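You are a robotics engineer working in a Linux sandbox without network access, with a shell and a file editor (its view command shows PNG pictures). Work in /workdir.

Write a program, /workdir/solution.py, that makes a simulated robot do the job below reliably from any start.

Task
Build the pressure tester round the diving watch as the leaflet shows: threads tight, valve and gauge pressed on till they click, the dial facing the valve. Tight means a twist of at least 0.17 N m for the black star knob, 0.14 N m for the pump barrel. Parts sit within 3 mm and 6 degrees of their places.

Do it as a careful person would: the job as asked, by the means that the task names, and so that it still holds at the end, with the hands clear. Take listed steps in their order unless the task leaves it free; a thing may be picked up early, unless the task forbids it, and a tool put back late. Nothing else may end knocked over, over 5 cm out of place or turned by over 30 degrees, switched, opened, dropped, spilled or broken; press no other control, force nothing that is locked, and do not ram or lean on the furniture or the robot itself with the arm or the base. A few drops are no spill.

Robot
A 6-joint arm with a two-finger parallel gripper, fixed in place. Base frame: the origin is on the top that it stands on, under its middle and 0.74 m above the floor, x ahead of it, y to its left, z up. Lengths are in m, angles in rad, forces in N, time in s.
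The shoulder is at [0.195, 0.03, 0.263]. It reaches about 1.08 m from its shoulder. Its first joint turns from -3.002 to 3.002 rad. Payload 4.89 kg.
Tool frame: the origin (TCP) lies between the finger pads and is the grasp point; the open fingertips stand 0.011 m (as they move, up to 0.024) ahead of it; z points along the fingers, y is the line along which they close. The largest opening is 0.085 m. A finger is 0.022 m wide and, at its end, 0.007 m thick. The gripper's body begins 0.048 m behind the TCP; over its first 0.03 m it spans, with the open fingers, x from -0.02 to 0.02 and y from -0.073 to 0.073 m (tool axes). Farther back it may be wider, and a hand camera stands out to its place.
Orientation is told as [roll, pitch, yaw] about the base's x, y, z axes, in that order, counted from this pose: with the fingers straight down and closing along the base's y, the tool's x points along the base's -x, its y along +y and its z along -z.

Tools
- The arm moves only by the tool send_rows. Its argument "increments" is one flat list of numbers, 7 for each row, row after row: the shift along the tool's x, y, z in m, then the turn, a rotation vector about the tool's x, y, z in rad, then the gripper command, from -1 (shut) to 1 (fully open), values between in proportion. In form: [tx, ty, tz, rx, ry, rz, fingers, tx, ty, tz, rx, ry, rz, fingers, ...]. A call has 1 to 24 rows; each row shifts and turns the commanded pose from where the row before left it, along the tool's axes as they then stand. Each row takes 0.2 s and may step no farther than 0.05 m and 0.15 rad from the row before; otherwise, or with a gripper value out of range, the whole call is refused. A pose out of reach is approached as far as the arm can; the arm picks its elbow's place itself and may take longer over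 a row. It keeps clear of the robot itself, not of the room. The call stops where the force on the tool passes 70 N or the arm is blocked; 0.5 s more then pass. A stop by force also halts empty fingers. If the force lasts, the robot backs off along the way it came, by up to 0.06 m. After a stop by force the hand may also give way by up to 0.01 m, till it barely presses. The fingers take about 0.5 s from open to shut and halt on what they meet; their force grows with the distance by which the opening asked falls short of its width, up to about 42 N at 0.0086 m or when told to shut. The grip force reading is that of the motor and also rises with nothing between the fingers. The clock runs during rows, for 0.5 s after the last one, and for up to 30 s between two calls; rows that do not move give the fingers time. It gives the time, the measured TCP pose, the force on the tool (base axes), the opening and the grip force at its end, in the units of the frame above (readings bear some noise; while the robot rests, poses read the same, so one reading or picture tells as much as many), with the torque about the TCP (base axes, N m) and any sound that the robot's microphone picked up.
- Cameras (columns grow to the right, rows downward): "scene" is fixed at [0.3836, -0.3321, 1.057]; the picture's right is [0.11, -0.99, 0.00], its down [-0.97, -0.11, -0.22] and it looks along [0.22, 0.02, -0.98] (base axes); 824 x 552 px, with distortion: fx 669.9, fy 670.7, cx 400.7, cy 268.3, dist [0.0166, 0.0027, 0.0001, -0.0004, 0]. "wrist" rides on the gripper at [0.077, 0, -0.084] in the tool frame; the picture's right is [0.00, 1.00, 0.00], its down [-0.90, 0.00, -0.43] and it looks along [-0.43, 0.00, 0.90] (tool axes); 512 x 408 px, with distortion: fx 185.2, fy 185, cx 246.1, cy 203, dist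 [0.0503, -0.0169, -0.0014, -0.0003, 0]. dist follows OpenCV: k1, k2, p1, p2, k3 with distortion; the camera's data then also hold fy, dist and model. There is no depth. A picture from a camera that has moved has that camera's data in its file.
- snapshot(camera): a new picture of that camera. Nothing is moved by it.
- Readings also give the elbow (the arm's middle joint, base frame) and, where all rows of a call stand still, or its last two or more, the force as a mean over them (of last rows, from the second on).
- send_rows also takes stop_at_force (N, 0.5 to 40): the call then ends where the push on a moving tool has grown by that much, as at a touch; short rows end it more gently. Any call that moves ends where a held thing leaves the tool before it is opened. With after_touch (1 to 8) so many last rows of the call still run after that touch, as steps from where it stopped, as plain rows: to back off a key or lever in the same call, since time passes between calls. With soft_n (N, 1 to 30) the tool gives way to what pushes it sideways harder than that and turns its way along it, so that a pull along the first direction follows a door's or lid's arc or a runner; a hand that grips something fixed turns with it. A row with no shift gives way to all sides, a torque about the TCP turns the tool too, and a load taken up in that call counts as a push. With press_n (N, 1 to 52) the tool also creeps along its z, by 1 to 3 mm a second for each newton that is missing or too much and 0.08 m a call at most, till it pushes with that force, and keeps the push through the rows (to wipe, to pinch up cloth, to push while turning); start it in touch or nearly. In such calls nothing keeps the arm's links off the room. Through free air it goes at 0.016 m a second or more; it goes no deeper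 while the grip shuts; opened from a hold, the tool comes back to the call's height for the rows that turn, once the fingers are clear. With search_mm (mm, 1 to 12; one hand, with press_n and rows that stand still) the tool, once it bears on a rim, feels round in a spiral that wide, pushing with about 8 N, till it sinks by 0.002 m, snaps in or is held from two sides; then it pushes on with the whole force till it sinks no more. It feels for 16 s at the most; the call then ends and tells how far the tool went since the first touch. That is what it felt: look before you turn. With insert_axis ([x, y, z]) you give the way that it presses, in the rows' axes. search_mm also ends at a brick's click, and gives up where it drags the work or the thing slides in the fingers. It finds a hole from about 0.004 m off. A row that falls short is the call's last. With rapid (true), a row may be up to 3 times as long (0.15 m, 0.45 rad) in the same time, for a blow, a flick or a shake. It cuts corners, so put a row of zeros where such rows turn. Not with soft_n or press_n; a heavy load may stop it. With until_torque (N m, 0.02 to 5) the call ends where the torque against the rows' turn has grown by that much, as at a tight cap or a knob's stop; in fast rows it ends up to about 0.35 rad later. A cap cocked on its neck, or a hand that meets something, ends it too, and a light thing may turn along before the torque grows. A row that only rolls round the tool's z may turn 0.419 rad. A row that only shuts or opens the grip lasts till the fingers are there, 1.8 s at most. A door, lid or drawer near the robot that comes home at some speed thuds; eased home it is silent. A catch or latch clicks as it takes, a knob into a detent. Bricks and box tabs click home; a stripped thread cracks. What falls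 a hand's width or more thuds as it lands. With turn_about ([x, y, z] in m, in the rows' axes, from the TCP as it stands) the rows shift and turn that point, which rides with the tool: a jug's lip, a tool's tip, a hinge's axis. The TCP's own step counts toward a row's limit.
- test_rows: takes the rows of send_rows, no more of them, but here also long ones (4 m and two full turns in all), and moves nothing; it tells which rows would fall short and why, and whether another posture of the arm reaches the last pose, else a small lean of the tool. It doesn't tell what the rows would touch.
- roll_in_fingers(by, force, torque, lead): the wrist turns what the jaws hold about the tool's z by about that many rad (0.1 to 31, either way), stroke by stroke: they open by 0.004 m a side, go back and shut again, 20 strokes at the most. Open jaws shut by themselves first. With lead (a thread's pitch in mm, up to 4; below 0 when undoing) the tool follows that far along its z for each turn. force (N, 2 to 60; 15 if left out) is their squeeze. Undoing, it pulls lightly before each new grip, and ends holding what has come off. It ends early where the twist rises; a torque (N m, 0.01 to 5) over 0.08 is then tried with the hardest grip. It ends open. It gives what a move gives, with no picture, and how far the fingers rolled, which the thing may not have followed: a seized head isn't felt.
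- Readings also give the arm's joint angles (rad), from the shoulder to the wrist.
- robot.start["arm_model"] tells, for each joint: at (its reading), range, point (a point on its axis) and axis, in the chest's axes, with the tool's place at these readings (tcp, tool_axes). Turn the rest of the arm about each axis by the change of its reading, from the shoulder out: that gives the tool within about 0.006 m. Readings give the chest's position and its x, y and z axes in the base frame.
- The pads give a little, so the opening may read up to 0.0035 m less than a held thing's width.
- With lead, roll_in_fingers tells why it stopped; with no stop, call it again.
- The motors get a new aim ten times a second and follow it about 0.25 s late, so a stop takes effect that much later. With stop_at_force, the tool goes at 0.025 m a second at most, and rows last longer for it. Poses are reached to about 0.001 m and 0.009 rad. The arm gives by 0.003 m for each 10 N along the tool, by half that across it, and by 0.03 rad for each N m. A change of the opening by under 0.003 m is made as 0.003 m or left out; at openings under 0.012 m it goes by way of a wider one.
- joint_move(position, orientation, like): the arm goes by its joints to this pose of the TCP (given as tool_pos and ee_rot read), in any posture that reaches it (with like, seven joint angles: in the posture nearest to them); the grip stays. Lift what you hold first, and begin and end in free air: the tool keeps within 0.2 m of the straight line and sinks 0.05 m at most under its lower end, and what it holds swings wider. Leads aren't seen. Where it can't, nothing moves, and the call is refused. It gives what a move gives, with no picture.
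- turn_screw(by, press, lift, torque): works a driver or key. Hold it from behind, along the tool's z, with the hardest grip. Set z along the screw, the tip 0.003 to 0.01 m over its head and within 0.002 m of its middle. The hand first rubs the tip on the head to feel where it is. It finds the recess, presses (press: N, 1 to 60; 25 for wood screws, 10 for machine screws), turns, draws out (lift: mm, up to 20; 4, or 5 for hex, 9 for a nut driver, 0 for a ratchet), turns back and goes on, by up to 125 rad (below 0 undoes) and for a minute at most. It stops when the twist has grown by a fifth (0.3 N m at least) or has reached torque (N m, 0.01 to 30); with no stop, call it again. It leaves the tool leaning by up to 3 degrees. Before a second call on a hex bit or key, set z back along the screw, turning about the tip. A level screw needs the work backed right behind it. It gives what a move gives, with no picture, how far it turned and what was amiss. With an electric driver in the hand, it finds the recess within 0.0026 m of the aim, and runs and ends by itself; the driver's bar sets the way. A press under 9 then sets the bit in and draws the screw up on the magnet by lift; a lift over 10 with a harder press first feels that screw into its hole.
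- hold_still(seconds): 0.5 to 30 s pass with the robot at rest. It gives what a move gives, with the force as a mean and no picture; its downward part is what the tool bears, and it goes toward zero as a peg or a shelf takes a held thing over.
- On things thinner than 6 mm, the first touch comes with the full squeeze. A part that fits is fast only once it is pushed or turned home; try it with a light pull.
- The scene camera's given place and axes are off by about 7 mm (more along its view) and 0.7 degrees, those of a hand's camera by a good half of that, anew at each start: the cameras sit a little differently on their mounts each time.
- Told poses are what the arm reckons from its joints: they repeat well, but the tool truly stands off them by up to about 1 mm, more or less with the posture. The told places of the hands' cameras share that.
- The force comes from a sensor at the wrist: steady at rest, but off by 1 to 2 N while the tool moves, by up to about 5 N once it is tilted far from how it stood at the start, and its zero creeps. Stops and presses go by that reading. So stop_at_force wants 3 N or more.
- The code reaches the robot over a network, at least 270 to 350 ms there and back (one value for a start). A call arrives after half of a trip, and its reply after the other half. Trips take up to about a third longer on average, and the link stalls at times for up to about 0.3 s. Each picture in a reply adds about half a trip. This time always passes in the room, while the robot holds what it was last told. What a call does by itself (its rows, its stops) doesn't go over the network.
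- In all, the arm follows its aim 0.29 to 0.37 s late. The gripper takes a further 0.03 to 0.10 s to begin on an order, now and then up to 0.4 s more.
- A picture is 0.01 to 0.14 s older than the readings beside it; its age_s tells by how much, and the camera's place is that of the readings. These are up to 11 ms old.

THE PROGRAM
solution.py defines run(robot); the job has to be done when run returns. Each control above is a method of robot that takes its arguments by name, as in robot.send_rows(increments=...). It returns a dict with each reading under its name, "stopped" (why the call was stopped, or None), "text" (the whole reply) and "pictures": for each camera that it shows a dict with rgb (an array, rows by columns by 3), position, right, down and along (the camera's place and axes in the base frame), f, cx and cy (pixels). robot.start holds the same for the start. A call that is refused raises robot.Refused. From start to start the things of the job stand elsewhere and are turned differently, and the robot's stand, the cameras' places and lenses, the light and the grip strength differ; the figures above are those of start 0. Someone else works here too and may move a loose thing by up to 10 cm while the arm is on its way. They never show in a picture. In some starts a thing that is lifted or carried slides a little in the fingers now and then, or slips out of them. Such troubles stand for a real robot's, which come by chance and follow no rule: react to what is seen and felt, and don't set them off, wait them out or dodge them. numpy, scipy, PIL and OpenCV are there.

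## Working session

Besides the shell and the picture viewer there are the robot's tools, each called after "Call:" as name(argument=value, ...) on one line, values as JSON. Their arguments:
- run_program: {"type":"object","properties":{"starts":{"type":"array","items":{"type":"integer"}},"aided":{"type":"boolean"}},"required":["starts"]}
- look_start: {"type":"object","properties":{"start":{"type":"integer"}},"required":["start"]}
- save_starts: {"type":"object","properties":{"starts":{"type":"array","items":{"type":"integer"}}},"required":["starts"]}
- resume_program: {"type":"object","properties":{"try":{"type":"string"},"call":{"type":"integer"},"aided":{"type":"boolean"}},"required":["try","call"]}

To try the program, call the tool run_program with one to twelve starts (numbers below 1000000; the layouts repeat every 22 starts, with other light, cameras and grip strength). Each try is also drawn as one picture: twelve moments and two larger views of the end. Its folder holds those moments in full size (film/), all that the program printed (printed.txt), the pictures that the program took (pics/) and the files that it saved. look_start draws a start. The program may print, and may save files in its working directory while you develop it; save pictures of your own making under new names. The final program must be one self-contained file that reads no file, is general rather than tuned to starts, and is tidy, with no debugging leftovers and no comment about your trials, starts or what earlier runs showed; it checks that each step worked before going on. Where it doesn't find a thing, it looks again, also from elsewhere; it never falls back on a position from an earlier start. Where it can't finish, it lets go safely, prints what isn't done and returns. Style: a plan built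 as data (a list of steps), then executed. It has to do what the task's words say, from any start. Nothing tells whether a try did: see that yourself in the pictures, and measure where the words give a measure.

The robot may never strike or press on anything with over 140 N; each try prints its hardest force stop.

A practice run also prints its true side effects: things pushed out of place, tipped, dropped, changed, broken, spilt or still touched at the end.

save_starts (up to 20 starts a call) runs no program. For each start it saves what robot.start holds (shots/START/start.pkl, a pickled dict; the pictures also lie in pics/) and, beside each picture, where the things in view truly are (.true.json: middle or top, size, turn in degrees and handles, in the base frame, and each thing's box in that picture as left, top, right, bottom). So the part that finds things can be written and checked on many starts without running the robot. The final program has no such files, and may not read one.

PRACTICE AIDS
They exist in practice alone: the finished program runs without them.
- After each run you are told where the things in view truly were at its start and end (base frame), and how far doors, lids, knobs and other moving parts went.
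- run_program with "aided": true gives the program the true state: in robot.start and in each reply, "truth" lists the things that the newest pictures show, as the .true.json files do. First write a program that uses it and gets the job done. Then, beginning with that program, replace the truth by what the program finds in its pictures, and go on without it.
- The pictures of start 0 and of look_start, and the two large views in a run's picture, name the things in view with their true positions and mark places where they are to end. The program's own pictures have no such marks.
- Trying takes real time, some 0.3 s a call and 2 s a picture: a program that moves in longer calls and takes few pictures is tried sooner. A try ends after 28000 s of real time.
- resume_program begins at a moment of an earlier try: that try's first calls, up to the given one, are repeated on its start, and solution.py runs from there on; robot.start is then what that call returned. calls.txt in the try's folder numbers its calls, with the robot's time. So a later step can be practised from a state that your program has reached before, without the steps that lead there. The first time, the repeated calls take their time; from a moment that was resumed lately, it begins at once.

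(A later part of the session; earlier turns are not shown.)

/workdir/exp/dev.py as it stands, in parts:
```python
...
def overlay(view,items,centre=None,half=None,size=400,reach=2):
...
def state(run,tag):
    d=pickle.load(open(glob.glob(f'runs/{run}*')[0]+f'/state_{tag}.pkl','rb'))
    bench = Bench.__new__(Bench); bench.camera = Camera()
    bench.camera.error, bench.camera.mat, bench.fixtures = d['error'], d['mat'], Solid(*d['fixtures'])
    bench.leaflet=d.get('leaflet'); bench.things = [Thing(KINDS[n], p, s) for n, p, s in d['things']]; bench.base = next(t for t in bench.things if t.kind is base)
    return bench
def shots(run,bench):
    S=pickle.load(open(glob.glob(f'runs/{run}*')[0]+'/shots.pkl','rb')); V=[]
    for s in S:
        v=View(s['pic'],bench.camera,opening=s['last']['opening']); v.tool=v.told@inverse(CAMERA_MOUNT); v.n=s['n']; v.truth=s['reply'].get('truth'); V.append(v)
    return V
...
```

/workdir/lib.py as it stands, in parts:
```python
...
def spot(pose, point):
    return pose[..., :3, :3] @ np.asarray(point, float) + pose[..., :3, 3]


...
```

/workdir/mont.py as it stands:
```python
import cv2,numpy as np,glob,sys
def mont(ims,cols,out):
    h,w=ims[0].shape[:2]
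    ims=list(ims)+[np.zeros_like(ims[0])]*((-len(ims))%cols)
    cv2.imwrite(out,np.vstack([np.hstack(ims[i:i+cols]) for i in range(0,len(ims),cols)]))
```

```bash
cd /workdir; ./lg 016 190 | grep -v '^host seen' | tail -n +151 | awk '/^twist/{printf "%s ",$2; next}{print}' | cut -c1-330 | head -90
```

```text
0.17 0.219 0.189 901 send 24 {'until_torque': 0.08} t1523 [ 225.5 -396.8  150.1] F [ 0.9 -0.9  0. ] T [0.12, -0.01, -0.18] o 24.4 31.0 stopped in row 2: the torque grew by the amou 
-0.17 0.12 0.14 0.17 0.14 0.15 0.15 0.18 0.2 0.209 0.22 0.26 true: centre on base [-40.6 -22.5 129. ] z [121. 137.] tilt 0 yaw -42.0 | base [0.246, -0.466, 0.067] -90.0
===== tighten
929 send 18 {'until_torque': 0.08} t1568 [ 293.9 -435.8  150.4] F [0.1 3.1 1.1] T [0.01, 0.03, 0.03] o 24.9 32.1  
0.041 937 send 18 {'until_torque': 0.08} t1585 [ 294.1 -435.6  149.3] F [-0.2 -0.5  0.4] T [0.14, 0.02, -0.05] o 24.9 31.9 stopped in row 18: the torque grew by the amo 
-0.039 0.041 0.05 0.061 0.041 0.061 0.071 0.051 0.051 0.08 0.03 0.05 0.03 0.061 0.09 0.06 0.07 0.081 0.06 0.071 0.06 965 send 5 {'until_torque': 0.08} t1620 [ 294.7 -436.   150.3] F [ 4.5 -1.3  0.1] T [0.07, 0.07, -0.08] o 24.9 32.3  
-0.06 973 send 19 {'until_torque': 0.08} t1631 [ 294.6 -435.9  149.9] F [ 0.3 -1.2 -0.1] T [0.14, 0.05, -0.07] o 24.9 32.4 stopped in row 3: the torque grew by the amou 
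-0.06 0.06 0.05 0.05 0.03 0.04 0.04 0.06 0.05 0.06 0.05 0.06 0.09 0.07 0.06 0.07 0.08 0.09 0.07 0.11 0.08 1001 send 19 {'until_torque': 0.08} t1665 [ 294.4 -436.8  149.3] F [ 0.4 -1.6  0.4] T [0.19, -0.01, -0.04] o 24.4 31.4 stopped in row 2: the torque grew by the amou 
-0.039 0.101 0.101 0.07 0.101 0.081 0.081 0.081 0.081 0.091 0.091 0.081 0.121 0.091 0.111 0.091 0.11 0.091 0.081 0.111 0.121 1029 send 19 {'until_torque': 0.08} t1698 [ 294.8 -436.4  150.1] F [-0.3 -1.3 -0.1] T [0.16, 0.0, -0.13] o 24.1 31.2 stopped in row 2: the torque grew by the amou 
-0.119 0.131 0.101 0.101 0.111 0.101 0.111 0.141 0.131 0.131 0.141 0.131 0.151 0.151 0.151 0.191 0.171 0.151 0.161 0.191 0.181 true: centre on base [ -0.4  46.4 129. ] z [121. 137.] tilt 0 yaw -41.0 | base [0.247, -0.466, 0.067] -90.0
===== tighten
1066 send 20 {'until_torque': 0.08} t1750 [ 225.2 -475.9  150.5] F [ 0.1 -0.8  0.6] T [0.2, 0.04, -0.08] o 24.1 30.9 stopped in row 20: the torque grew by the amo 
-0.08 0.05 0.08 0.08 0.07 0.11 0.099 0.059 0.131 0.11 0.09 0.089 0.139 0.109 0.11 0.129 0.14 0.139 0.119 0.13 0.139 1094 send 20 {'until_torque': 0.08} t1784 [ 225.9 -475.9  150.1] F [0.3 2.  1.7] T [0.2, 0.01, -0.17] o 24.4 31.2 stopped in row 2: the torque grew by the amou 
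-0.161 0.111 0.089 0.101 0.2 0.189 0.15 0.18 0.22 0.241 true: centre on base [ 38.4 -23.8 129. ] z [121. 137.] tilt 0 yaw 61.0 | base [0.247, -0.466, 0.067] -90.0
===== tighten
1120 send 24 {'until_torque': 0.08} t1823 [ 225.2 -397.1  149.8] F [ 0.1 -0.9  0.2] T [0.16, -0.07, -0.26] o 24.9 31.5 stopped in row 2: the torque grew by the amou 
-0.261 0.268 true: centre on base [-40.6 -23.5 129. ] z [121. 137.] tilt 0 yaw -41.0 | base [0.246, -0.465, 0.067] -90.0
chamber lid 0.6318785833929041 [ -0.3  -0.1 111.9] [ 0.1  0.4 -0.7] true: centre on base [ -0.  11. 130.] z [113. 147.] tilt 0 yaw -1.0 | base [0.246, -0.465, 0.067] -90.0
black star knob 0.7697315940681846 [ -0.5  46.2 120.9] [ -0.4  -0.4 -11.4] true: centre on base [ -0.  46. 129.] z [121. 137.] tilt 0 yaw -41.0 | base [0.246, -0.465, 0.067] -90.0
black star knob 0.7427776240458516 [-40.7 -22.6 120.8] [ 0.2 -0.1 47.9] true: centre on base [-40.1 -23.  129. ] z [121. 137.] tilt 0 yaw -41.0 | base [0.246, -0.465, 0.067] -90.0
black star knob 0.7471414492052559 [ 39.3 -23.2 121.1] [ -0.1  -0.8 -29.9] true: centre on base [ 38.9 -23.  129. ] z [121. 137.] tilt 0 yaw 61.0 | base [0.246, -0.465, 0.067] -90.0
STATE tight 1132
===== red bleed valve
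located red bleed valve [ 182.3 -802.3   14.8] err [ 0.3  0.7 -0.2] tilt 86.5 true 87
plan 0.0 None
plan 0.2 lean 60 hold 0 at [22.1  0.  25.2] cost 0.62 open 29.6 29.6 tilts [26, 60]
1147 send 4 {'stop_at_force': 5} t1874 [ 173.4 -796.4   37.9] F [ 0.4 -0.4  0. ] T [0.03, 0.09, -0.01] o 30.0 0.0  
in hand [-0.5 -0.2  0.3] [ 0.6 -0.8  0.3] [0.55 0.66]
1153 send 24  t1882 [  99.1 -738.7   82.3] F [ 0.2 -0.7  0.3] T [0.06, 0.04, -0.01] o 4.5 0.0 stopped in row 9: the held thing left the too 
Traceback (most recent call last):
  File "solution.py", line 1708, in run
    seat, tool = insert(hand, thing, top, seats, 0.001, 0.01, 0.01)
                 ~~~~~~^^^^^^^^^^^^^^^^^^^^^^^^^^^^^^^^^^^^^^^^^^^^
  File "solution.py", line 1679, in insert
    hand.fetch(thing, host.pose @ shift(Z * short) @ seats, lean)
    ~~~~~~~~~~^^^^^^^^^^^^^^^^^^^^^^^^^^^^^^^^^^^^^^^^^^^^^^^^^^^
  File "solution.py", line 1430, in fetch
    self.put_down(move.goal)
    ~~~~~~~~~~~~~^^^^^^^^^^^
  File "solution.py", line 1435, in put_down
    travel(arm, shift(Z * 0.03) @ self.tool_for(goal), self.bench.world(), self.carried)
    ~~~~~~^^^^^^^^^^^^^^^^^^^^^^^^^^^^^^^^^^^^^^^^^^^^^^^^^^^^^^^^^^^^^^^^^^^^^^^^^^^^^^
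  File "solution.py", line 621, in travel
    arm.follow(poses, CARRY if len(carried) else FAST)
    ~~~~~~~~~~^^^^^^^^^^^^^^^^^^^^^^^^^^^^^^^^^^^^^^^^
  File "solution.py", line 565, in follow
    if self.send(to_step(inverse(stops[:-1]) @ stops[1:])):
       ~~~~~~~~~^^^^^^^^^^^^^^^^^^^^^^^^^^^^^^^^^^^^^^^^^^
  File "solution.py", line 507, in send
    raise Lost("the part slipped out of the fingers")
<run_path>.Lost: the part slipped out of the fingers
```

View /workdir/runs/016_start12/film.png

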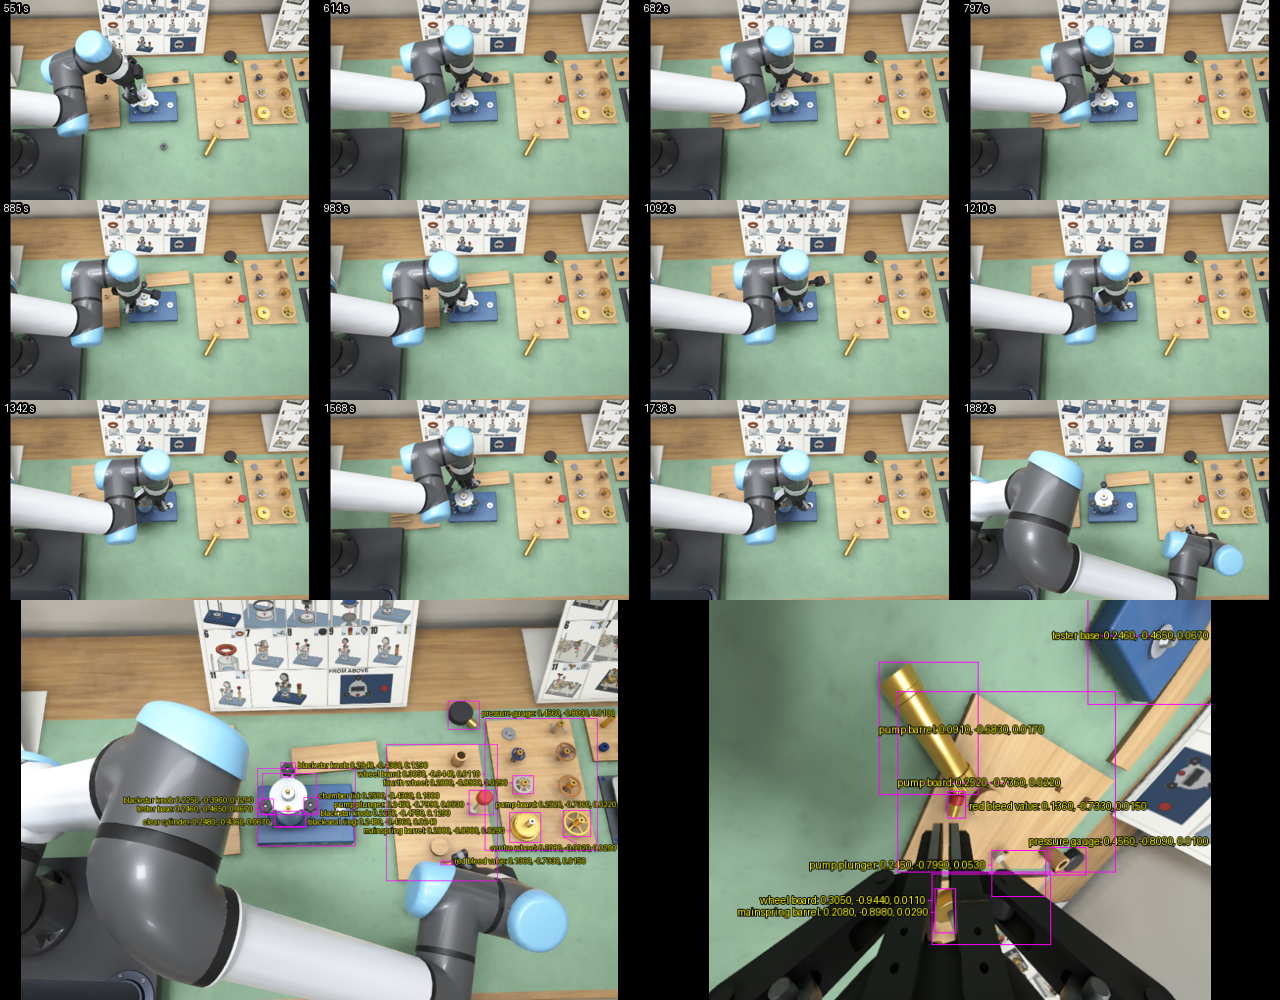

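```bash
cd /workdir && grep -E '^11(4[6-9]|5[0-3]) ' runs/016_start12/log.txt | cut -c1-170; cat > exp/t17.py <<'EOF'
from dev import *
b=state('016','tight'); V=shots('016',b)
v=V[-1]; ims=[overlay(x,[],spot(x.tool,Z*0.02),0.035,400) for x in V[-1:]]+[overlay(x,[],np.array([0.182,-0.803,0.015]),0.03,400) for x in V[-3:-1]]
cv2.imwrite('v/a.png',np.hstack(ims))
EOF
rm -f v/a.png; python3 exp/t17.py
```

```text
1146 send 2  t1872 [ 163.5 -790.9   60. ] F [ 0.  -0.7 -0.3] T [0.03, 0.04, 0.02] o 30.0 0.1  
1147 send 4 {'stop_at_force': 5} t1874 [ 173.4 -796.4   37.9] F [ 0.4 -0.4  0. ] T [0.03, 0.09, -0.01] o 30.0 0.0  
1148 send 1  t1875 [ 173.3 -796.3   37.7] F [ 0.5 -0.5  0.1] T [0.04, 0.11, -0.02] o 14.0 33.9  
1149 send 4  t1877 [ 173.4 -795.9   49.8] F [-0.2 -0.6 -0.8] T [0.01, -0.04, -0.01] o 14.0 33.2  
1150 send 6  t1879 [ 173.4 -796.    90.5] F [ 0.  -0.4 -0.7] T [0.0, -0.01, -0.04] o 14.0 33.8  
1151 snap 75
1153 send 24  t1882 [  99.1 -738.7   82.3] F [ 0.2 -0.7  0.3] T [0.06, 0.04, -0.01] o 4.5 0.0 stopped in row 9: the held thing left the too 
```

View /workdir/v/a.png

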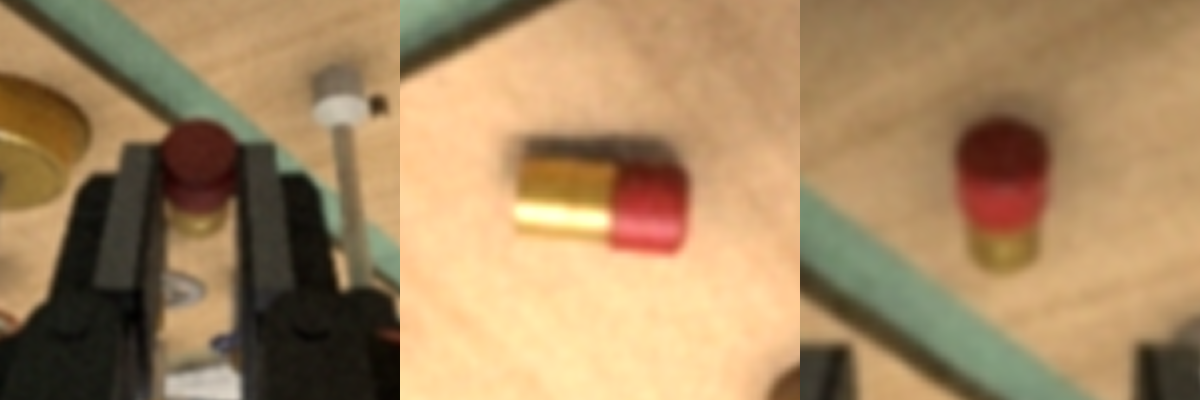

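```bash
cd /workdir && wc -l src/* exp/* && cat src/00_head.py src/10_solid.py src/20_robot.py
```

```text
    101 src/00_head.py
    206 src/10_solid.py
    132 src/20_robot.py
    180 src/25_arm.py
     85 src/30_parts.py
    245 src/40_view.py
    136 src/45_search.py
    153 src/50_grips.py
    132 src/55_bench.py
    137 src/60_handling.py
     38 exp/bundle.py
     26 exp/collect.py
  16237 exp/colours.pkl
     58 exp/dev.py
     88 exp/devhook.py
     29 exp/e1.py
     26 exp/e2.py
    113 exp/e3.py
     73 exp/fixed.pkl
     43 exp/head.py
     23 exp/kin.py
     17 exp/plane.py
      8 exp/reach.py
     37 exp/reach2.py
     35 exp/reach3.py
     25 exp/rect.py
     51 exp/show.py
     10 exp/t1.py
     21 exp/t10.py
     17 exp/t11.py
      9 exp/t12.py
      3 exp/t13.py
      9 exp/t14.py
      8 exp/t15.py
     14 exp/t16.py
      4 exp/t17.py
     14 exp/t2.py
      8 exp/t3.py
     23 exp/t4.py
     21 exp/t5.py
     31 exp/t6.py
     26 exp/t7.py
      9 exp/t8.py
     20 exp/t9.py
  18681 total
"""Builds the pressure tester round the diving watch, in the leaflet's order.

Every thing is modelled as a union of tubes and boxes. The same models serve to find the things in
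the pictures, to choose grips and to keep the hand clear. Lengths are in m, but the tables of shapes
are in mm. Poses are 4 x 4 matrices in the robot's base frame.
"""
import heapq
import itertools
from dataclasses import dataclass, field
from functools import cached_property, lru_cache

import cv2
import numpy as np
from scipy import ndimage
from scipy.linalg import block_diag
from scipy.spatial.transform import Rotation

MM = 0.001
DEG = np.pi / 180
X, Y, Z = np.eye(3)


class Trouble(Exception):
    """Something did not go as planned; the step may be tried again."""


# ---------------------------------------------------------------- poses

def frame(rotation=np.eye(3), position=(0, 0, 0)):
    rotation, position = np.asarray(rotation, float), np.asarray(position, float)
    pose = np.zeros(np.broadcast_shapes(rotation.shape[:-2], position.shape[:-1]) + (4, 4))
    pose[..., :3, :3], pose[..., :3, 3], pose[..., 3, 3] = rotation, position, 1
    return pose


def shift(position):
    return frame(position=position)


def turn(axis, angle):
    vector = np.asarray(angle, float)[..., None] * np.asarray(axis, float)
    return frame(Rotation.from_rotvec(vector.reshape(-1, 3)).as_matrix().reshape(vector.shape + (3,)))


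def inverse(pose):
    rotation = np.swapaxes(pose[..., :3, :3], -1, -2)
    return frame(rotation, -(rotation @ pose[..., :3, 3:])[..., 0])


def apply(pose, points):
    return points @ np.swapaxes(pose[..., :3, :3], -1, -2) + pose[..., None, :3, 3]


def spot(pose, point):
    return pose[..., :3, :3] @ np.asarray(point, float) + pose[..., :3, 3]


def to_step(pose):
    """A pose as six numbers: its shift and its rotation vector."""
    return np.concatenate([pose[..., :3, 3], Rotation.from_matrix(pose[..., :3, :3]).as_rotvec()], -1)


def from_step(step):
    return frame(Rotation.from_rotvec(step[..., 3:]).as_matrix(), step[..., :3])


def norm(vectors):
    return np.linalg.norm(vectors, axis=-1)


def unit(vectors):
    return vectors / np.maximum(norm(vectors), 1e-12)[..., None]


def angle_between(a, b):
    return np.arccos(np.clip((unit(a) * unit(b)).sum(-1), -1, 1))


def swing(a, b):
    """The least turn that takes direction a to direction b."""
    axis = np.cross(a, b)
    return turn(unit(axis) if norm(axis) > 1e-9 else X, angle_between(a, b))


def heading(pose):
    return np.arctan2(pose[1, 0], pose[0, 0])


def wrap(angle, period=2 * np.pi):
    return (angle + period / 2) % period - period / 2


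def round_about(count):
    return np.arange(count) * 2 * np.pi / count


def along(start, end, count):
    """Poses on the straight way from start to end, both included."""
    share = np.linspace(0, 1, count)[:, None]
    turned = Rotation.from_rotvec(share * to_step(inverse(start) @ end)[3:]).as_matrix()
    return frame(start[:3, :3] @ turned, start[:3, 3] + share * (end[:3, 3] - start[:3, 3]))
# ---------------------------------------------------------------- solids

NOTHING = -1
MAT, WOOD, BLUE, BLACK, METAL, BRASS, RED, ORANGE, GLASS, DIAL, STEEL, WHITE = range(12)


class Solid:
    """A union of boxes (half sizes) and tubes (outer radius, inner radius, half height)."""

    def __init__(self, poses=np.zeros((0, 4, 4)), sizes=np.zeros((0, 3)), boxes=(), colours=()):
        self.poses, self.sizes = np.asarray(poses, float), np.asarray(sizes, float)
        self.boxes, self.colours = np.asarray(boxes, bool), np.asarray(colours, int)
        self.cache = {}

    def __len__(self):
        return len(self.boxes)

    def __add__(self, other):
        return union([self, other])

    def __getitem__(self, which):
        return Solid(self.poses[which], self.sizes[which], self.boxes[which], self.colours[which])

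    def at(self, pose):
        return Solid(pose @ self.poses, self.sizes, self.boxes, self.colours)

    def bounds(self):
        """The lower and upper corners of an upright box round each piece."""
        axes = np.abs(self.poses[:, :3, :3])
        of_box = (axes @ self.sizes[..., None])[..., 0]
        of_tube = axes[..., 2] * self.sizes[:, 2:] + np.sqrt(np.abs(1 - axes[..., 2] ** 2)) * self.sizes[:, :1]
        half = np.where(self.boxes[:, None], of_box, of_tube)
        return self.poses[:, :3, 3] - half, self.poses[:, :3, 3] + half

    def within(self, low, high):
        lows, highs = self.bounds()
        return self[np.all((lows < high) & (highs > low), 1)]

    def between(self, start, end, radius):
        """The pieces that may come within a radius of the line from start to end."""
        middles, line = self.poses[:, :3, 3] - start, end - start
        off = norm(middles - np.clip(middles @ line / (line @ line), 0, 1)[:, None] * line)
        return self[off < radius + norm(self.sizes)]

    def distance(self, points, cap):
        """The distance of each point from the solid, negative inside it and no more than cap."""
        flat = points.reshape(-1, 3)
        result = np.full(len(flat), float(cap))
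        if not len(flat):
            return result.reshape(points.shape[:-1])
        x, y, z = np.ascontiguousarray(flat.T)
        near = self.within(np.array([x.min(), y.min(), z.min()]) - cap, np.array([x.max(), y.max(), z.max()]) + cap)
        lows, highs = near.bounds()
        for pose, size, is_box, low, high in zip(near.poses, near.sizes, near.boxes, lows - cap, highs + cap):
            index = np.flatnonzero((z < high[2]) & (x > low[0]) & (x < high[0]) & (y > low[1]) & (y < high[1]))
            local = np.abs(pose[:3, :3].T @ (flat[index] - pose[:3, 3]).T)
            if is_box:
                beyond = local - size[:, None]
            else:
                radius = np.hypot(local[0], local[1])
                across = np.maximum(radius - size[0], size[1] - radius) if size[1] else radius - size[0]
                beyond = np.stack([across, local[2] - size[2]])
            gap = np.sqrt((np.maximum(beyond, 0) ** 2).sum(0)) + np.minimum(beyond.max(0), 0)
            result[index] = np.minimum(result[index], gap)
        return result.reshape(points.shape[:-1])

    def cast(self, origin, rays):
        """For rays from an origin: how far each goes till it meets a piece, and which piece that is."""
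        origin = np.broadcast_to(origin, rays.shape).reshape(-1, 3).T.astype(np.float32)
        flat = rays.reshape(-1, 3).T.astype(np.float32)
        depth, piece = np.full(flat.shape[1], np.inf, np.float32), np.full(flat.shape[1], NOTHING)
        back = inverse(self.poses).astype(np.float32)
        with np.errstate(all="ignore"):
            for number, (pose, size, is_box) in enumerate(zip(back, self.sizes.astype(np.float32), self.boxes)):
                start, way = pose[:3, :3] @ origin + pose[:3, 3:], pose[:3, :3] @ flat + np.float32(2e-6)
                slabs = slice(0, 3) if is_box else slice(2, 3)
                middle, half = -start[slabs] / way[slabs], np.abs(size[slabs, None] / way[slabs])
                enter, leave = (middle - half).max(0), (middle + half).min(0)
                if not is_box:
                    square = way[0] ** 2 + way[1] ** 2
                    middle = -(start[0] * way[0] + start[1] * way[1]) / square
                    miss = (start[0] * way[1] - start[1] * way[0]) ** 2 / square
                    half = np.sqrt((size[0] ** 2 - miss) / square)
                    enter, leave = np.maximum(enter, middle - half), np.minimum(leave, middle + half)
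                    if size[1]:
                        half = np.sqrt((size[1] ** 2 - miss) / square)
                        enter = np.where(np.abs(enter - middle) < half, middle + half, enter)
                hit = (enter < leave) & (enter > 0) & (enter < depth)
                depth[hit], piece[hit] = enter[hit], number
        return depth.reshape(rays.shape[:-1]), piece.reshape(rays.shape[:-1])

    def colour_of(self, piece):
        return np.append(self.colours, NOTHING)[piece]

    def edges(self, spacing):
        """Points on the pieces' sharp edges, with the edges' directions and the pieces' numbers."""
        if ("edges", spacing) not in self.cache:
            found = []
            for number, (pose, size, is_box) in enumerate(zip(self.poses, self.sizes, self.boxes)):
                lines = []
                if is_box:
                    for axis, a, b in itertools.product(range(3), (-1, 1), (-1, 1)):
                        share = spread(size[axis], spacing)
                        points = np.roll(np.stack([share, a + 0 * share, b + 0 * share], 1), axis, 1) * size
                        lines.append((points, np.tile(np.eye(3)[axis], (len(share), 1))))
                else:
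                    for radius, side in itertools.product(size[:2][size[:2] > 0], (-1, 1)):
                        angle = round_about(max(8, int(2 * np.pi * radius / spacing)))
                        out = np.stack([np.cos(angle), np.sin(angle), 0 * angle], 1)
                        lines.append((out * radius + Z * side * size[2], np.cross(Z, out)))
                found += [(apply(pose, points), way @ pose[:3, :3].T, np.full(len(way), number)) for points, way in lines]
            points, ways, pieces = (np.concatenate(column) for column in zip(*found))
            first = unit(np.cross(ways, (0.36, 0.48, 0.8)))
            angles = round_about(16)[:, None, None]
            circle = points + 0.2 * MM * (np.cos(angles) * first + np.sin(angles) * np.cross(ways, first))
            filled = np.stack([self[self.colours == colour].distance(circle, MM) < 0 for colour in set(self.colours)])
            share, own_share = filled.any(0).mean(0), filled.mean(1).max(0)
            true = (share < 0.9) & ((np.abs(share - 0.5) > 0.15) | (own_share < 0.35))
            true &= np.isin(np.arange(len(points)), np.unique(np.round(points / MM, 1), axis=0, return_index=True)[1])
            self.cache["edges", spacing] = points[true], ways[true], pieces[true]
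        return self.cache["edges", spacing]

    def outline(self, eye, spacing):
        """The sharp edges, and the lines along which the tubes' walls turn away from the eye."""
        found = [self.edges(spacing)]
        for number in np.flatnonzero(~self.boxes):
            pose, size = self.poses[number], self.sizes[number]
            local = pose[:3, :3].T @ (eye - pose[:3, 3])
            if np.hypot(*local[:2]) > 1.2 * size[0] and size[2] > spacing / 2:
                share = spread(size[2], spacing)[:, None]
                for side in (-1, 1):
                    angle = np.arctan2(local[1], local[0]) + side * np.arccos(size[0] / np.hypot(*local[:2]))
                    points = size[0] * np.array([np.cos(angle), np.sin(angle), 0]) + share * size[2] * Z
                    found.append((apply(pose, points), np.tile(pose[:3, 2], (len(share), 1)), np.full(len(share), number)))
        return [np.concatenate(column) for column in zip(*found)]

    @cached_property
    def middle(self):
        lows, highs = self.bounds()
        return (lows.min(0) + highs.max(0)) / 2

    @cached_property
    def centred(self):
        return self.at(shift(-self.middle))

    @cached_property
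    def extent(self):
        """How far the solid reaches from its origin."""
        return norm(np.abs(self.bounds()).max((0, 1)))

    @cached_property
    def spacing(self):
        """A spacing of points that suits the solid's size."""
        lows, highs = self.bounds()
        return max(1.5 * MM, norm(highs.max(0) - lows.min(0)) / 60)

    def skin(self, spacing):
        """Points all over the solid's surface, its corners among them."""
        if ("skin", spacing) not in self.cache:
            found = []
            for pose, size, is_box in zip(self.poses, self.sizes, self.boxes):
                grids = [np.linspace(-half, half, int(np.ceil(2 * half / spacing)) + 1) for half in size]
                if is_box:
                    points = np.stack(np.meshgrid(*grids), -1).reshape(-1, 3)
                    points = points[np.any(np.abs(points) > size - 1e-9, 1)]
                else:
                    radii = np.linspace(size[1], size[0], int(np.ceil((size[0] - size[1]) / spacing)) + 1)
                    rings = [(r, z) for r in radii for z in grids[2] if r == size[0] or abs(z) > size[2] - 1e-9]
                    points = np.array([(r * np.cos(a), r * np.sin(a), z) for r, z in rings
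                                       for a in round_about(max(8, int(2 * np.pi * r / spacing)) if r else 1)])
                found.append(apply(pose, points))
            points = np.concatenate(found)
            self.cache["skin", spacing] = points[self.distance(points, MM) > -0.5 * MM]
        return self.cache["skin", spacing]


def spread(half, spacing):
    count = max(1, int(round(2 * half / spacing)))
    return (np.arange(count) + 0.5) / count * 2 - 1


def union(solids):
    solids = [Solid()] + list(solids)
    return Solid(*[np.concatenate([getattr(s, name) for s in solids]) for name in ("poses", "sizes", "boxes", "colours")])


def tube(colour, radius, low, high, bore=0.0, x=0.0, y=0.0):
    return Solid([shift(np.array([x, y, (low + high) / 2]) * MM)], [np.array([radius, bore, (high - low) / 2]) * MM],
                 [False], [colour])


def block(colour, xs, ys, zs):
    spans = np.array([xs, ys, zs]) * MM
    return Solid([shift(spans.mean(1))], [np.abs(spans[:, 1] - spans[:, 0]) / 2], [True], [colour])


def bar(colour, start, end, across, width, thickness):
    """A box from start to end; its width lies along the direction across."""
    start, end = np.array(start, float), np.array(end, float)
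    way, length = unit(end - start), norm(end - start)
    pose = frame(np.stack([across, np.cross(way, across), way], 1), start * MM)
    return block(colour, (-width / 2, width / 2), (-thickness / 2, thickness / 2), (0, length)).at(pose)


def copies(solid, angles):
    return union(solid.at(turn(Z, angle)) for angle in angles)
# ---------------------------------------------------------------- the robot's shape

WIDEST = 0.085
SHOULDER = np.array([0.06, 0, 0.263])
UPPER_ARM, FOREARM, SIDESTEP, WRIST, HAND = 0.425, 0.392, 0.134, 0.1, 0.242
JOINT_LOW = np.array([-2.967, -1.658, 0.035, -1.152, 0.25, -3.054])
JOINT_HIGH = np.array([2.967, 1.955, 2.862, 4.765, 2.89, 3.054])
DOWN = frame(np.diag([-1.0, 1, -1]))
ROBOT_PLATE = block(BLACK, (-130, 150), (-210, 130), (58, 102))
ROBOT_BODY = ROBOT_PLATE + tube(BLACK, 30, 0, 1500, x=-89, y=-171)
ROBOT_COLUMN = tube(BLACK, 84, 60, 310, x=60)
CAMERA_MOUNT = shift((0.07685, 0, -0.0844)) @ turn(Y, -25.5 * DEG) @ turn(Z, 90 * DEG)
CAMERA_HOUSING = (bar(BLACK, (88.5, 0, -114), (77, 0, -90), Y, 38, 28)
                  + bar(BLACK, (36, 0, -126), (74, 0, -108), Y, 20, 14))


def fingertip(opening):
    """How far the fingertips stand ahead of the TCP."""
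    return min(np.sqrt(0.05715 ** 2 - (opening / 2 - 0.0049) ** 2) - 0.0320, 0.0246)


@lru_cache(None)
def gripper_shape(opening_mm):
    half, tip = opening_mm / 2, fingertip(opening_mm * MM) / MM
    knee = (0, np.interp(opening_mm, (0, 60, 85), (57, 66, 67.5)), np.interp(opening_mm, (0, 60, 85), (-64, -82, -89)))
    ankle = (0, half + 26, tip - 50)
    finger = union([block(BLACK, (-11, 11), (half, half + 7), (tip - 37.5, tip)),
                    block(BLACK, (-8, 8), (half + 7, half + 14), (tip - 42, tip - 6)),
                    block(BLACK, (-13.5, 13.5), (half + 1, half + 34), (tip - 56, tip - 41)),
                    bar(BLACK, (0, 12.7, -80), (0, half + 7.5, tip - 43), X, 38, 14),
                    bar(BLACK, ankle, knee, X, 27, 17),
                    bar(BLACK, (0, 30, -84), np.add(knee, (0, 7, 0)), X, 25, 20)])
    return union([copies(finger, (0, np.pi)), block(BLACK, (-15, 15), (-44, 44), (-106, -68)),
                  block(BLACK, (-15, 15), (-28, 28), (-68, -49)), tube(BLACK, 38.5, -200, -106),
                  block(BLACK, (-56, -31), (-17, 17), (-123, -86))])


def gripper(opening):
    return gripper_shape(int(round(np.clip(opening, 0, WIDEST) / MM)))


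@lru_cache(None)
def hand_shape_points(opening_mm, fine):
    solid = gripper_shape(opening_mm) + CAMERA_HOUSING
    points = np.concatenate([solid[[0, 1, 6, 7]].skin(3 * MM), solid.skin(6 * MM)]) if fine else solid.skin(24 * MM)
    return points[np.unique(np.round(points / (2 * MM)), axis=0, return_index=True)[1]]


def hand_points(opening, fine=False):
    return hand_shape_points(int(round(np.clip(opening, 0, WIDEST) / MM)), fine)


def links(joints):
    """The tool's poses, and the arm's corners from the shoulder to the wrist, for rows of joint angles."""
    pan, lift, bend, pitch, yaw, roll = np.atleast_2d(joints).T[..., None]
    out = np.cos(pan) * X + np.sin(pan) * Y
    side = np.cross(Z, out)
    elbow = SHOULDER + UPPER_ARM * (np.sin(lift) * out + np.cos(lift) * Z)
    first = elbow + FOREARM * (np.sin(lift + bend) * out + np.cos(lift + bend) * Z)
    droop = lift + bend - pitch
    ahead = np.cos(droop) * out - np.sin(droop) * Z
    second = first + SIDESTEP * side
    third = second + WRIST * ahead
    z = np.cos(yaw) * side - np.sin(yaw) * np.cross(ahead, side)
    x = -ahead * np.cos(roll) - np.cross(z, ahead) * np.sin(roll)
    corners = (SHOULDER + 0.135 * side, elbow + 0.135 * side, elbow + 0.019 * side, first + 0.019 * side, first, second, third)
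    return frame(np.stack([x, np.cross(z, x), z], -1), third + HAND * z), corners


def joints_for(poses):
    """Joint angles for tool poses, in the posture that the arm starts in; NaN where there are none."""
    poses = poses.reshape(-1, 4, 4)
    x, z = poses[:, :3, 0], poses[:, :3, 2]
    wrist = poses[:, :3, 3] - HAND * z - SHOULDER
    with np.errstate(invalid="ignore"):
        pan = np.arctan2(wrist[:, 1], wrist[:, 0]) - np.arcsin(SIDESTEP / np.hypot(wrist[:, 0], wrist[:, 1]))
        out = np.cos(pan)[:, None] * X + np.sin(pan)[:, None] * Y
        yaw = np.arccos((z * np.cross(Z, out)).sum(1))
        droop = np.arctan2(-(z * out).sum(1), -z[:, 2])
        ahead = np.cos(droop)[:, None] * out - np.sin(droop)[:, None] * Z
        far, high = (wrist * out).sum(1) - WRIST * np.cos(droop), wrist[:, 2] + WRIST * np.sin(droop)
        bend = np.arccos((far ** 2 + high ** 2 - UPPER_ARM ** 2 - FOREARM ** 2) / (2 * UPPER_ARM * FOREARM))
        lift = np.arctan2(far, high) - np.arctan2(FOREARM * np.sin(bend), UPPER_ARM + FOREARM * np.cos(bend))
        pitch = wrap(lift + bend - droop - 1.8) + 1.8
        roll = np.arctan2(-(np.cross(z, ahead) * x).sum(1), -(ahead * x).sum(1))
    return np.stack([pan, lift, bend, pitch, yaw, roll], 1)


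ARM_LINKS = ((0, 1, 8, 0.080), (2, 3, 12, 0.070), (4, 5, 4, 0.066), (5, 6, 3, 0.057))
HAND_BALLS = np.array([(0, s * 68, z, 24) for s in (1, -1) for z in (-89, -65, -42)]
                      + [(0, s * 47, z, 15) for s in (1, -1) for z in (-20, 5)]
                      + [(83, 0, -102, 24), (-43, 0, -104, 26)] + [(0, 0, z, 45) for z in (-85, -130, -180, -230)]) * MM


def arm_balls(corners):
    """Balls that cover the arm's links: their middles and their radii."""
    middles = [corners[a] + (corners[b] - corners[a]) * share for a, b, count, _ in ARM_LINKS
               for share in np.linspace(0, 1, count)]
    return np.stack(middles, 1), np.concatenate([[radius] * count for _, _, count, radius in ARM_LINKS])


def off_line(points, start, end):
    line, offset = (end - start)[:, None], points - start[:, None]
    return norm(offset - np.clip((offset * line).sum(-1) / (line * line).sum(-1), 0, 1)[..., None] * line)


def arm_room(joints, world, cap=0.03):
    """The least gap that the arm keeps from the robot itself and from the world; -1 beyond its joints' ranges."""
    room = np.full(len(joints), -1.0)
    slack = np.minimum(joints - JOINT_LOW, JOINT_HIGH - joints)
    valid = np.all(slack > 0.03, 1) & (joints[:, 2] > 0.2)
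    if valid.any():
        poses, corners = links(joints[valid])
        arm, arm_radii = arm_balls(corners)
        balls = np.concatenate([arm, apply(poses, HAND_BALLS[:, :3])], 1)
        radii = np.concatenate([arm_radii, HAND_BALLS[:, 3]])
        outer, hand = slice(20, None), slice(len(arm_radii), None)
        gaps = [ROBOT_BODY.distance(balls, 0.12) - radii,
                ROBOT_COLUMN.distance(balls[:, 10:], 0.12) - radii[10:],
                off_line(balls[:, outer], corners[0], corners[1]) - 0.074 - radii[outer],
                off_line(balls[:, hand], corners[2], corners[3]) - 0.052 - radii[hand],
                world.distance(arm[:, 7:], 0.12) - arm_radii[7:] - 0.005]
        room[valid] = np.minimum(np.concatenate(gaps, 1).min(1), cap)
    return room


def room_for(points, poses, world, cap):
    """The least gap between points that ride on the tool and the world, for each of the tool's poses."""
    poses = poses.reshape(-1, 4, 4)
    batch = max(1, 150000 // len(points))
    gaps = [world.distance(apply(poses[i:i + batch], points), cap).min(1) for i in range(0, len(poses), batch)]
    return np.concatenate(gaps) if gaps else np.zeros(0)
```

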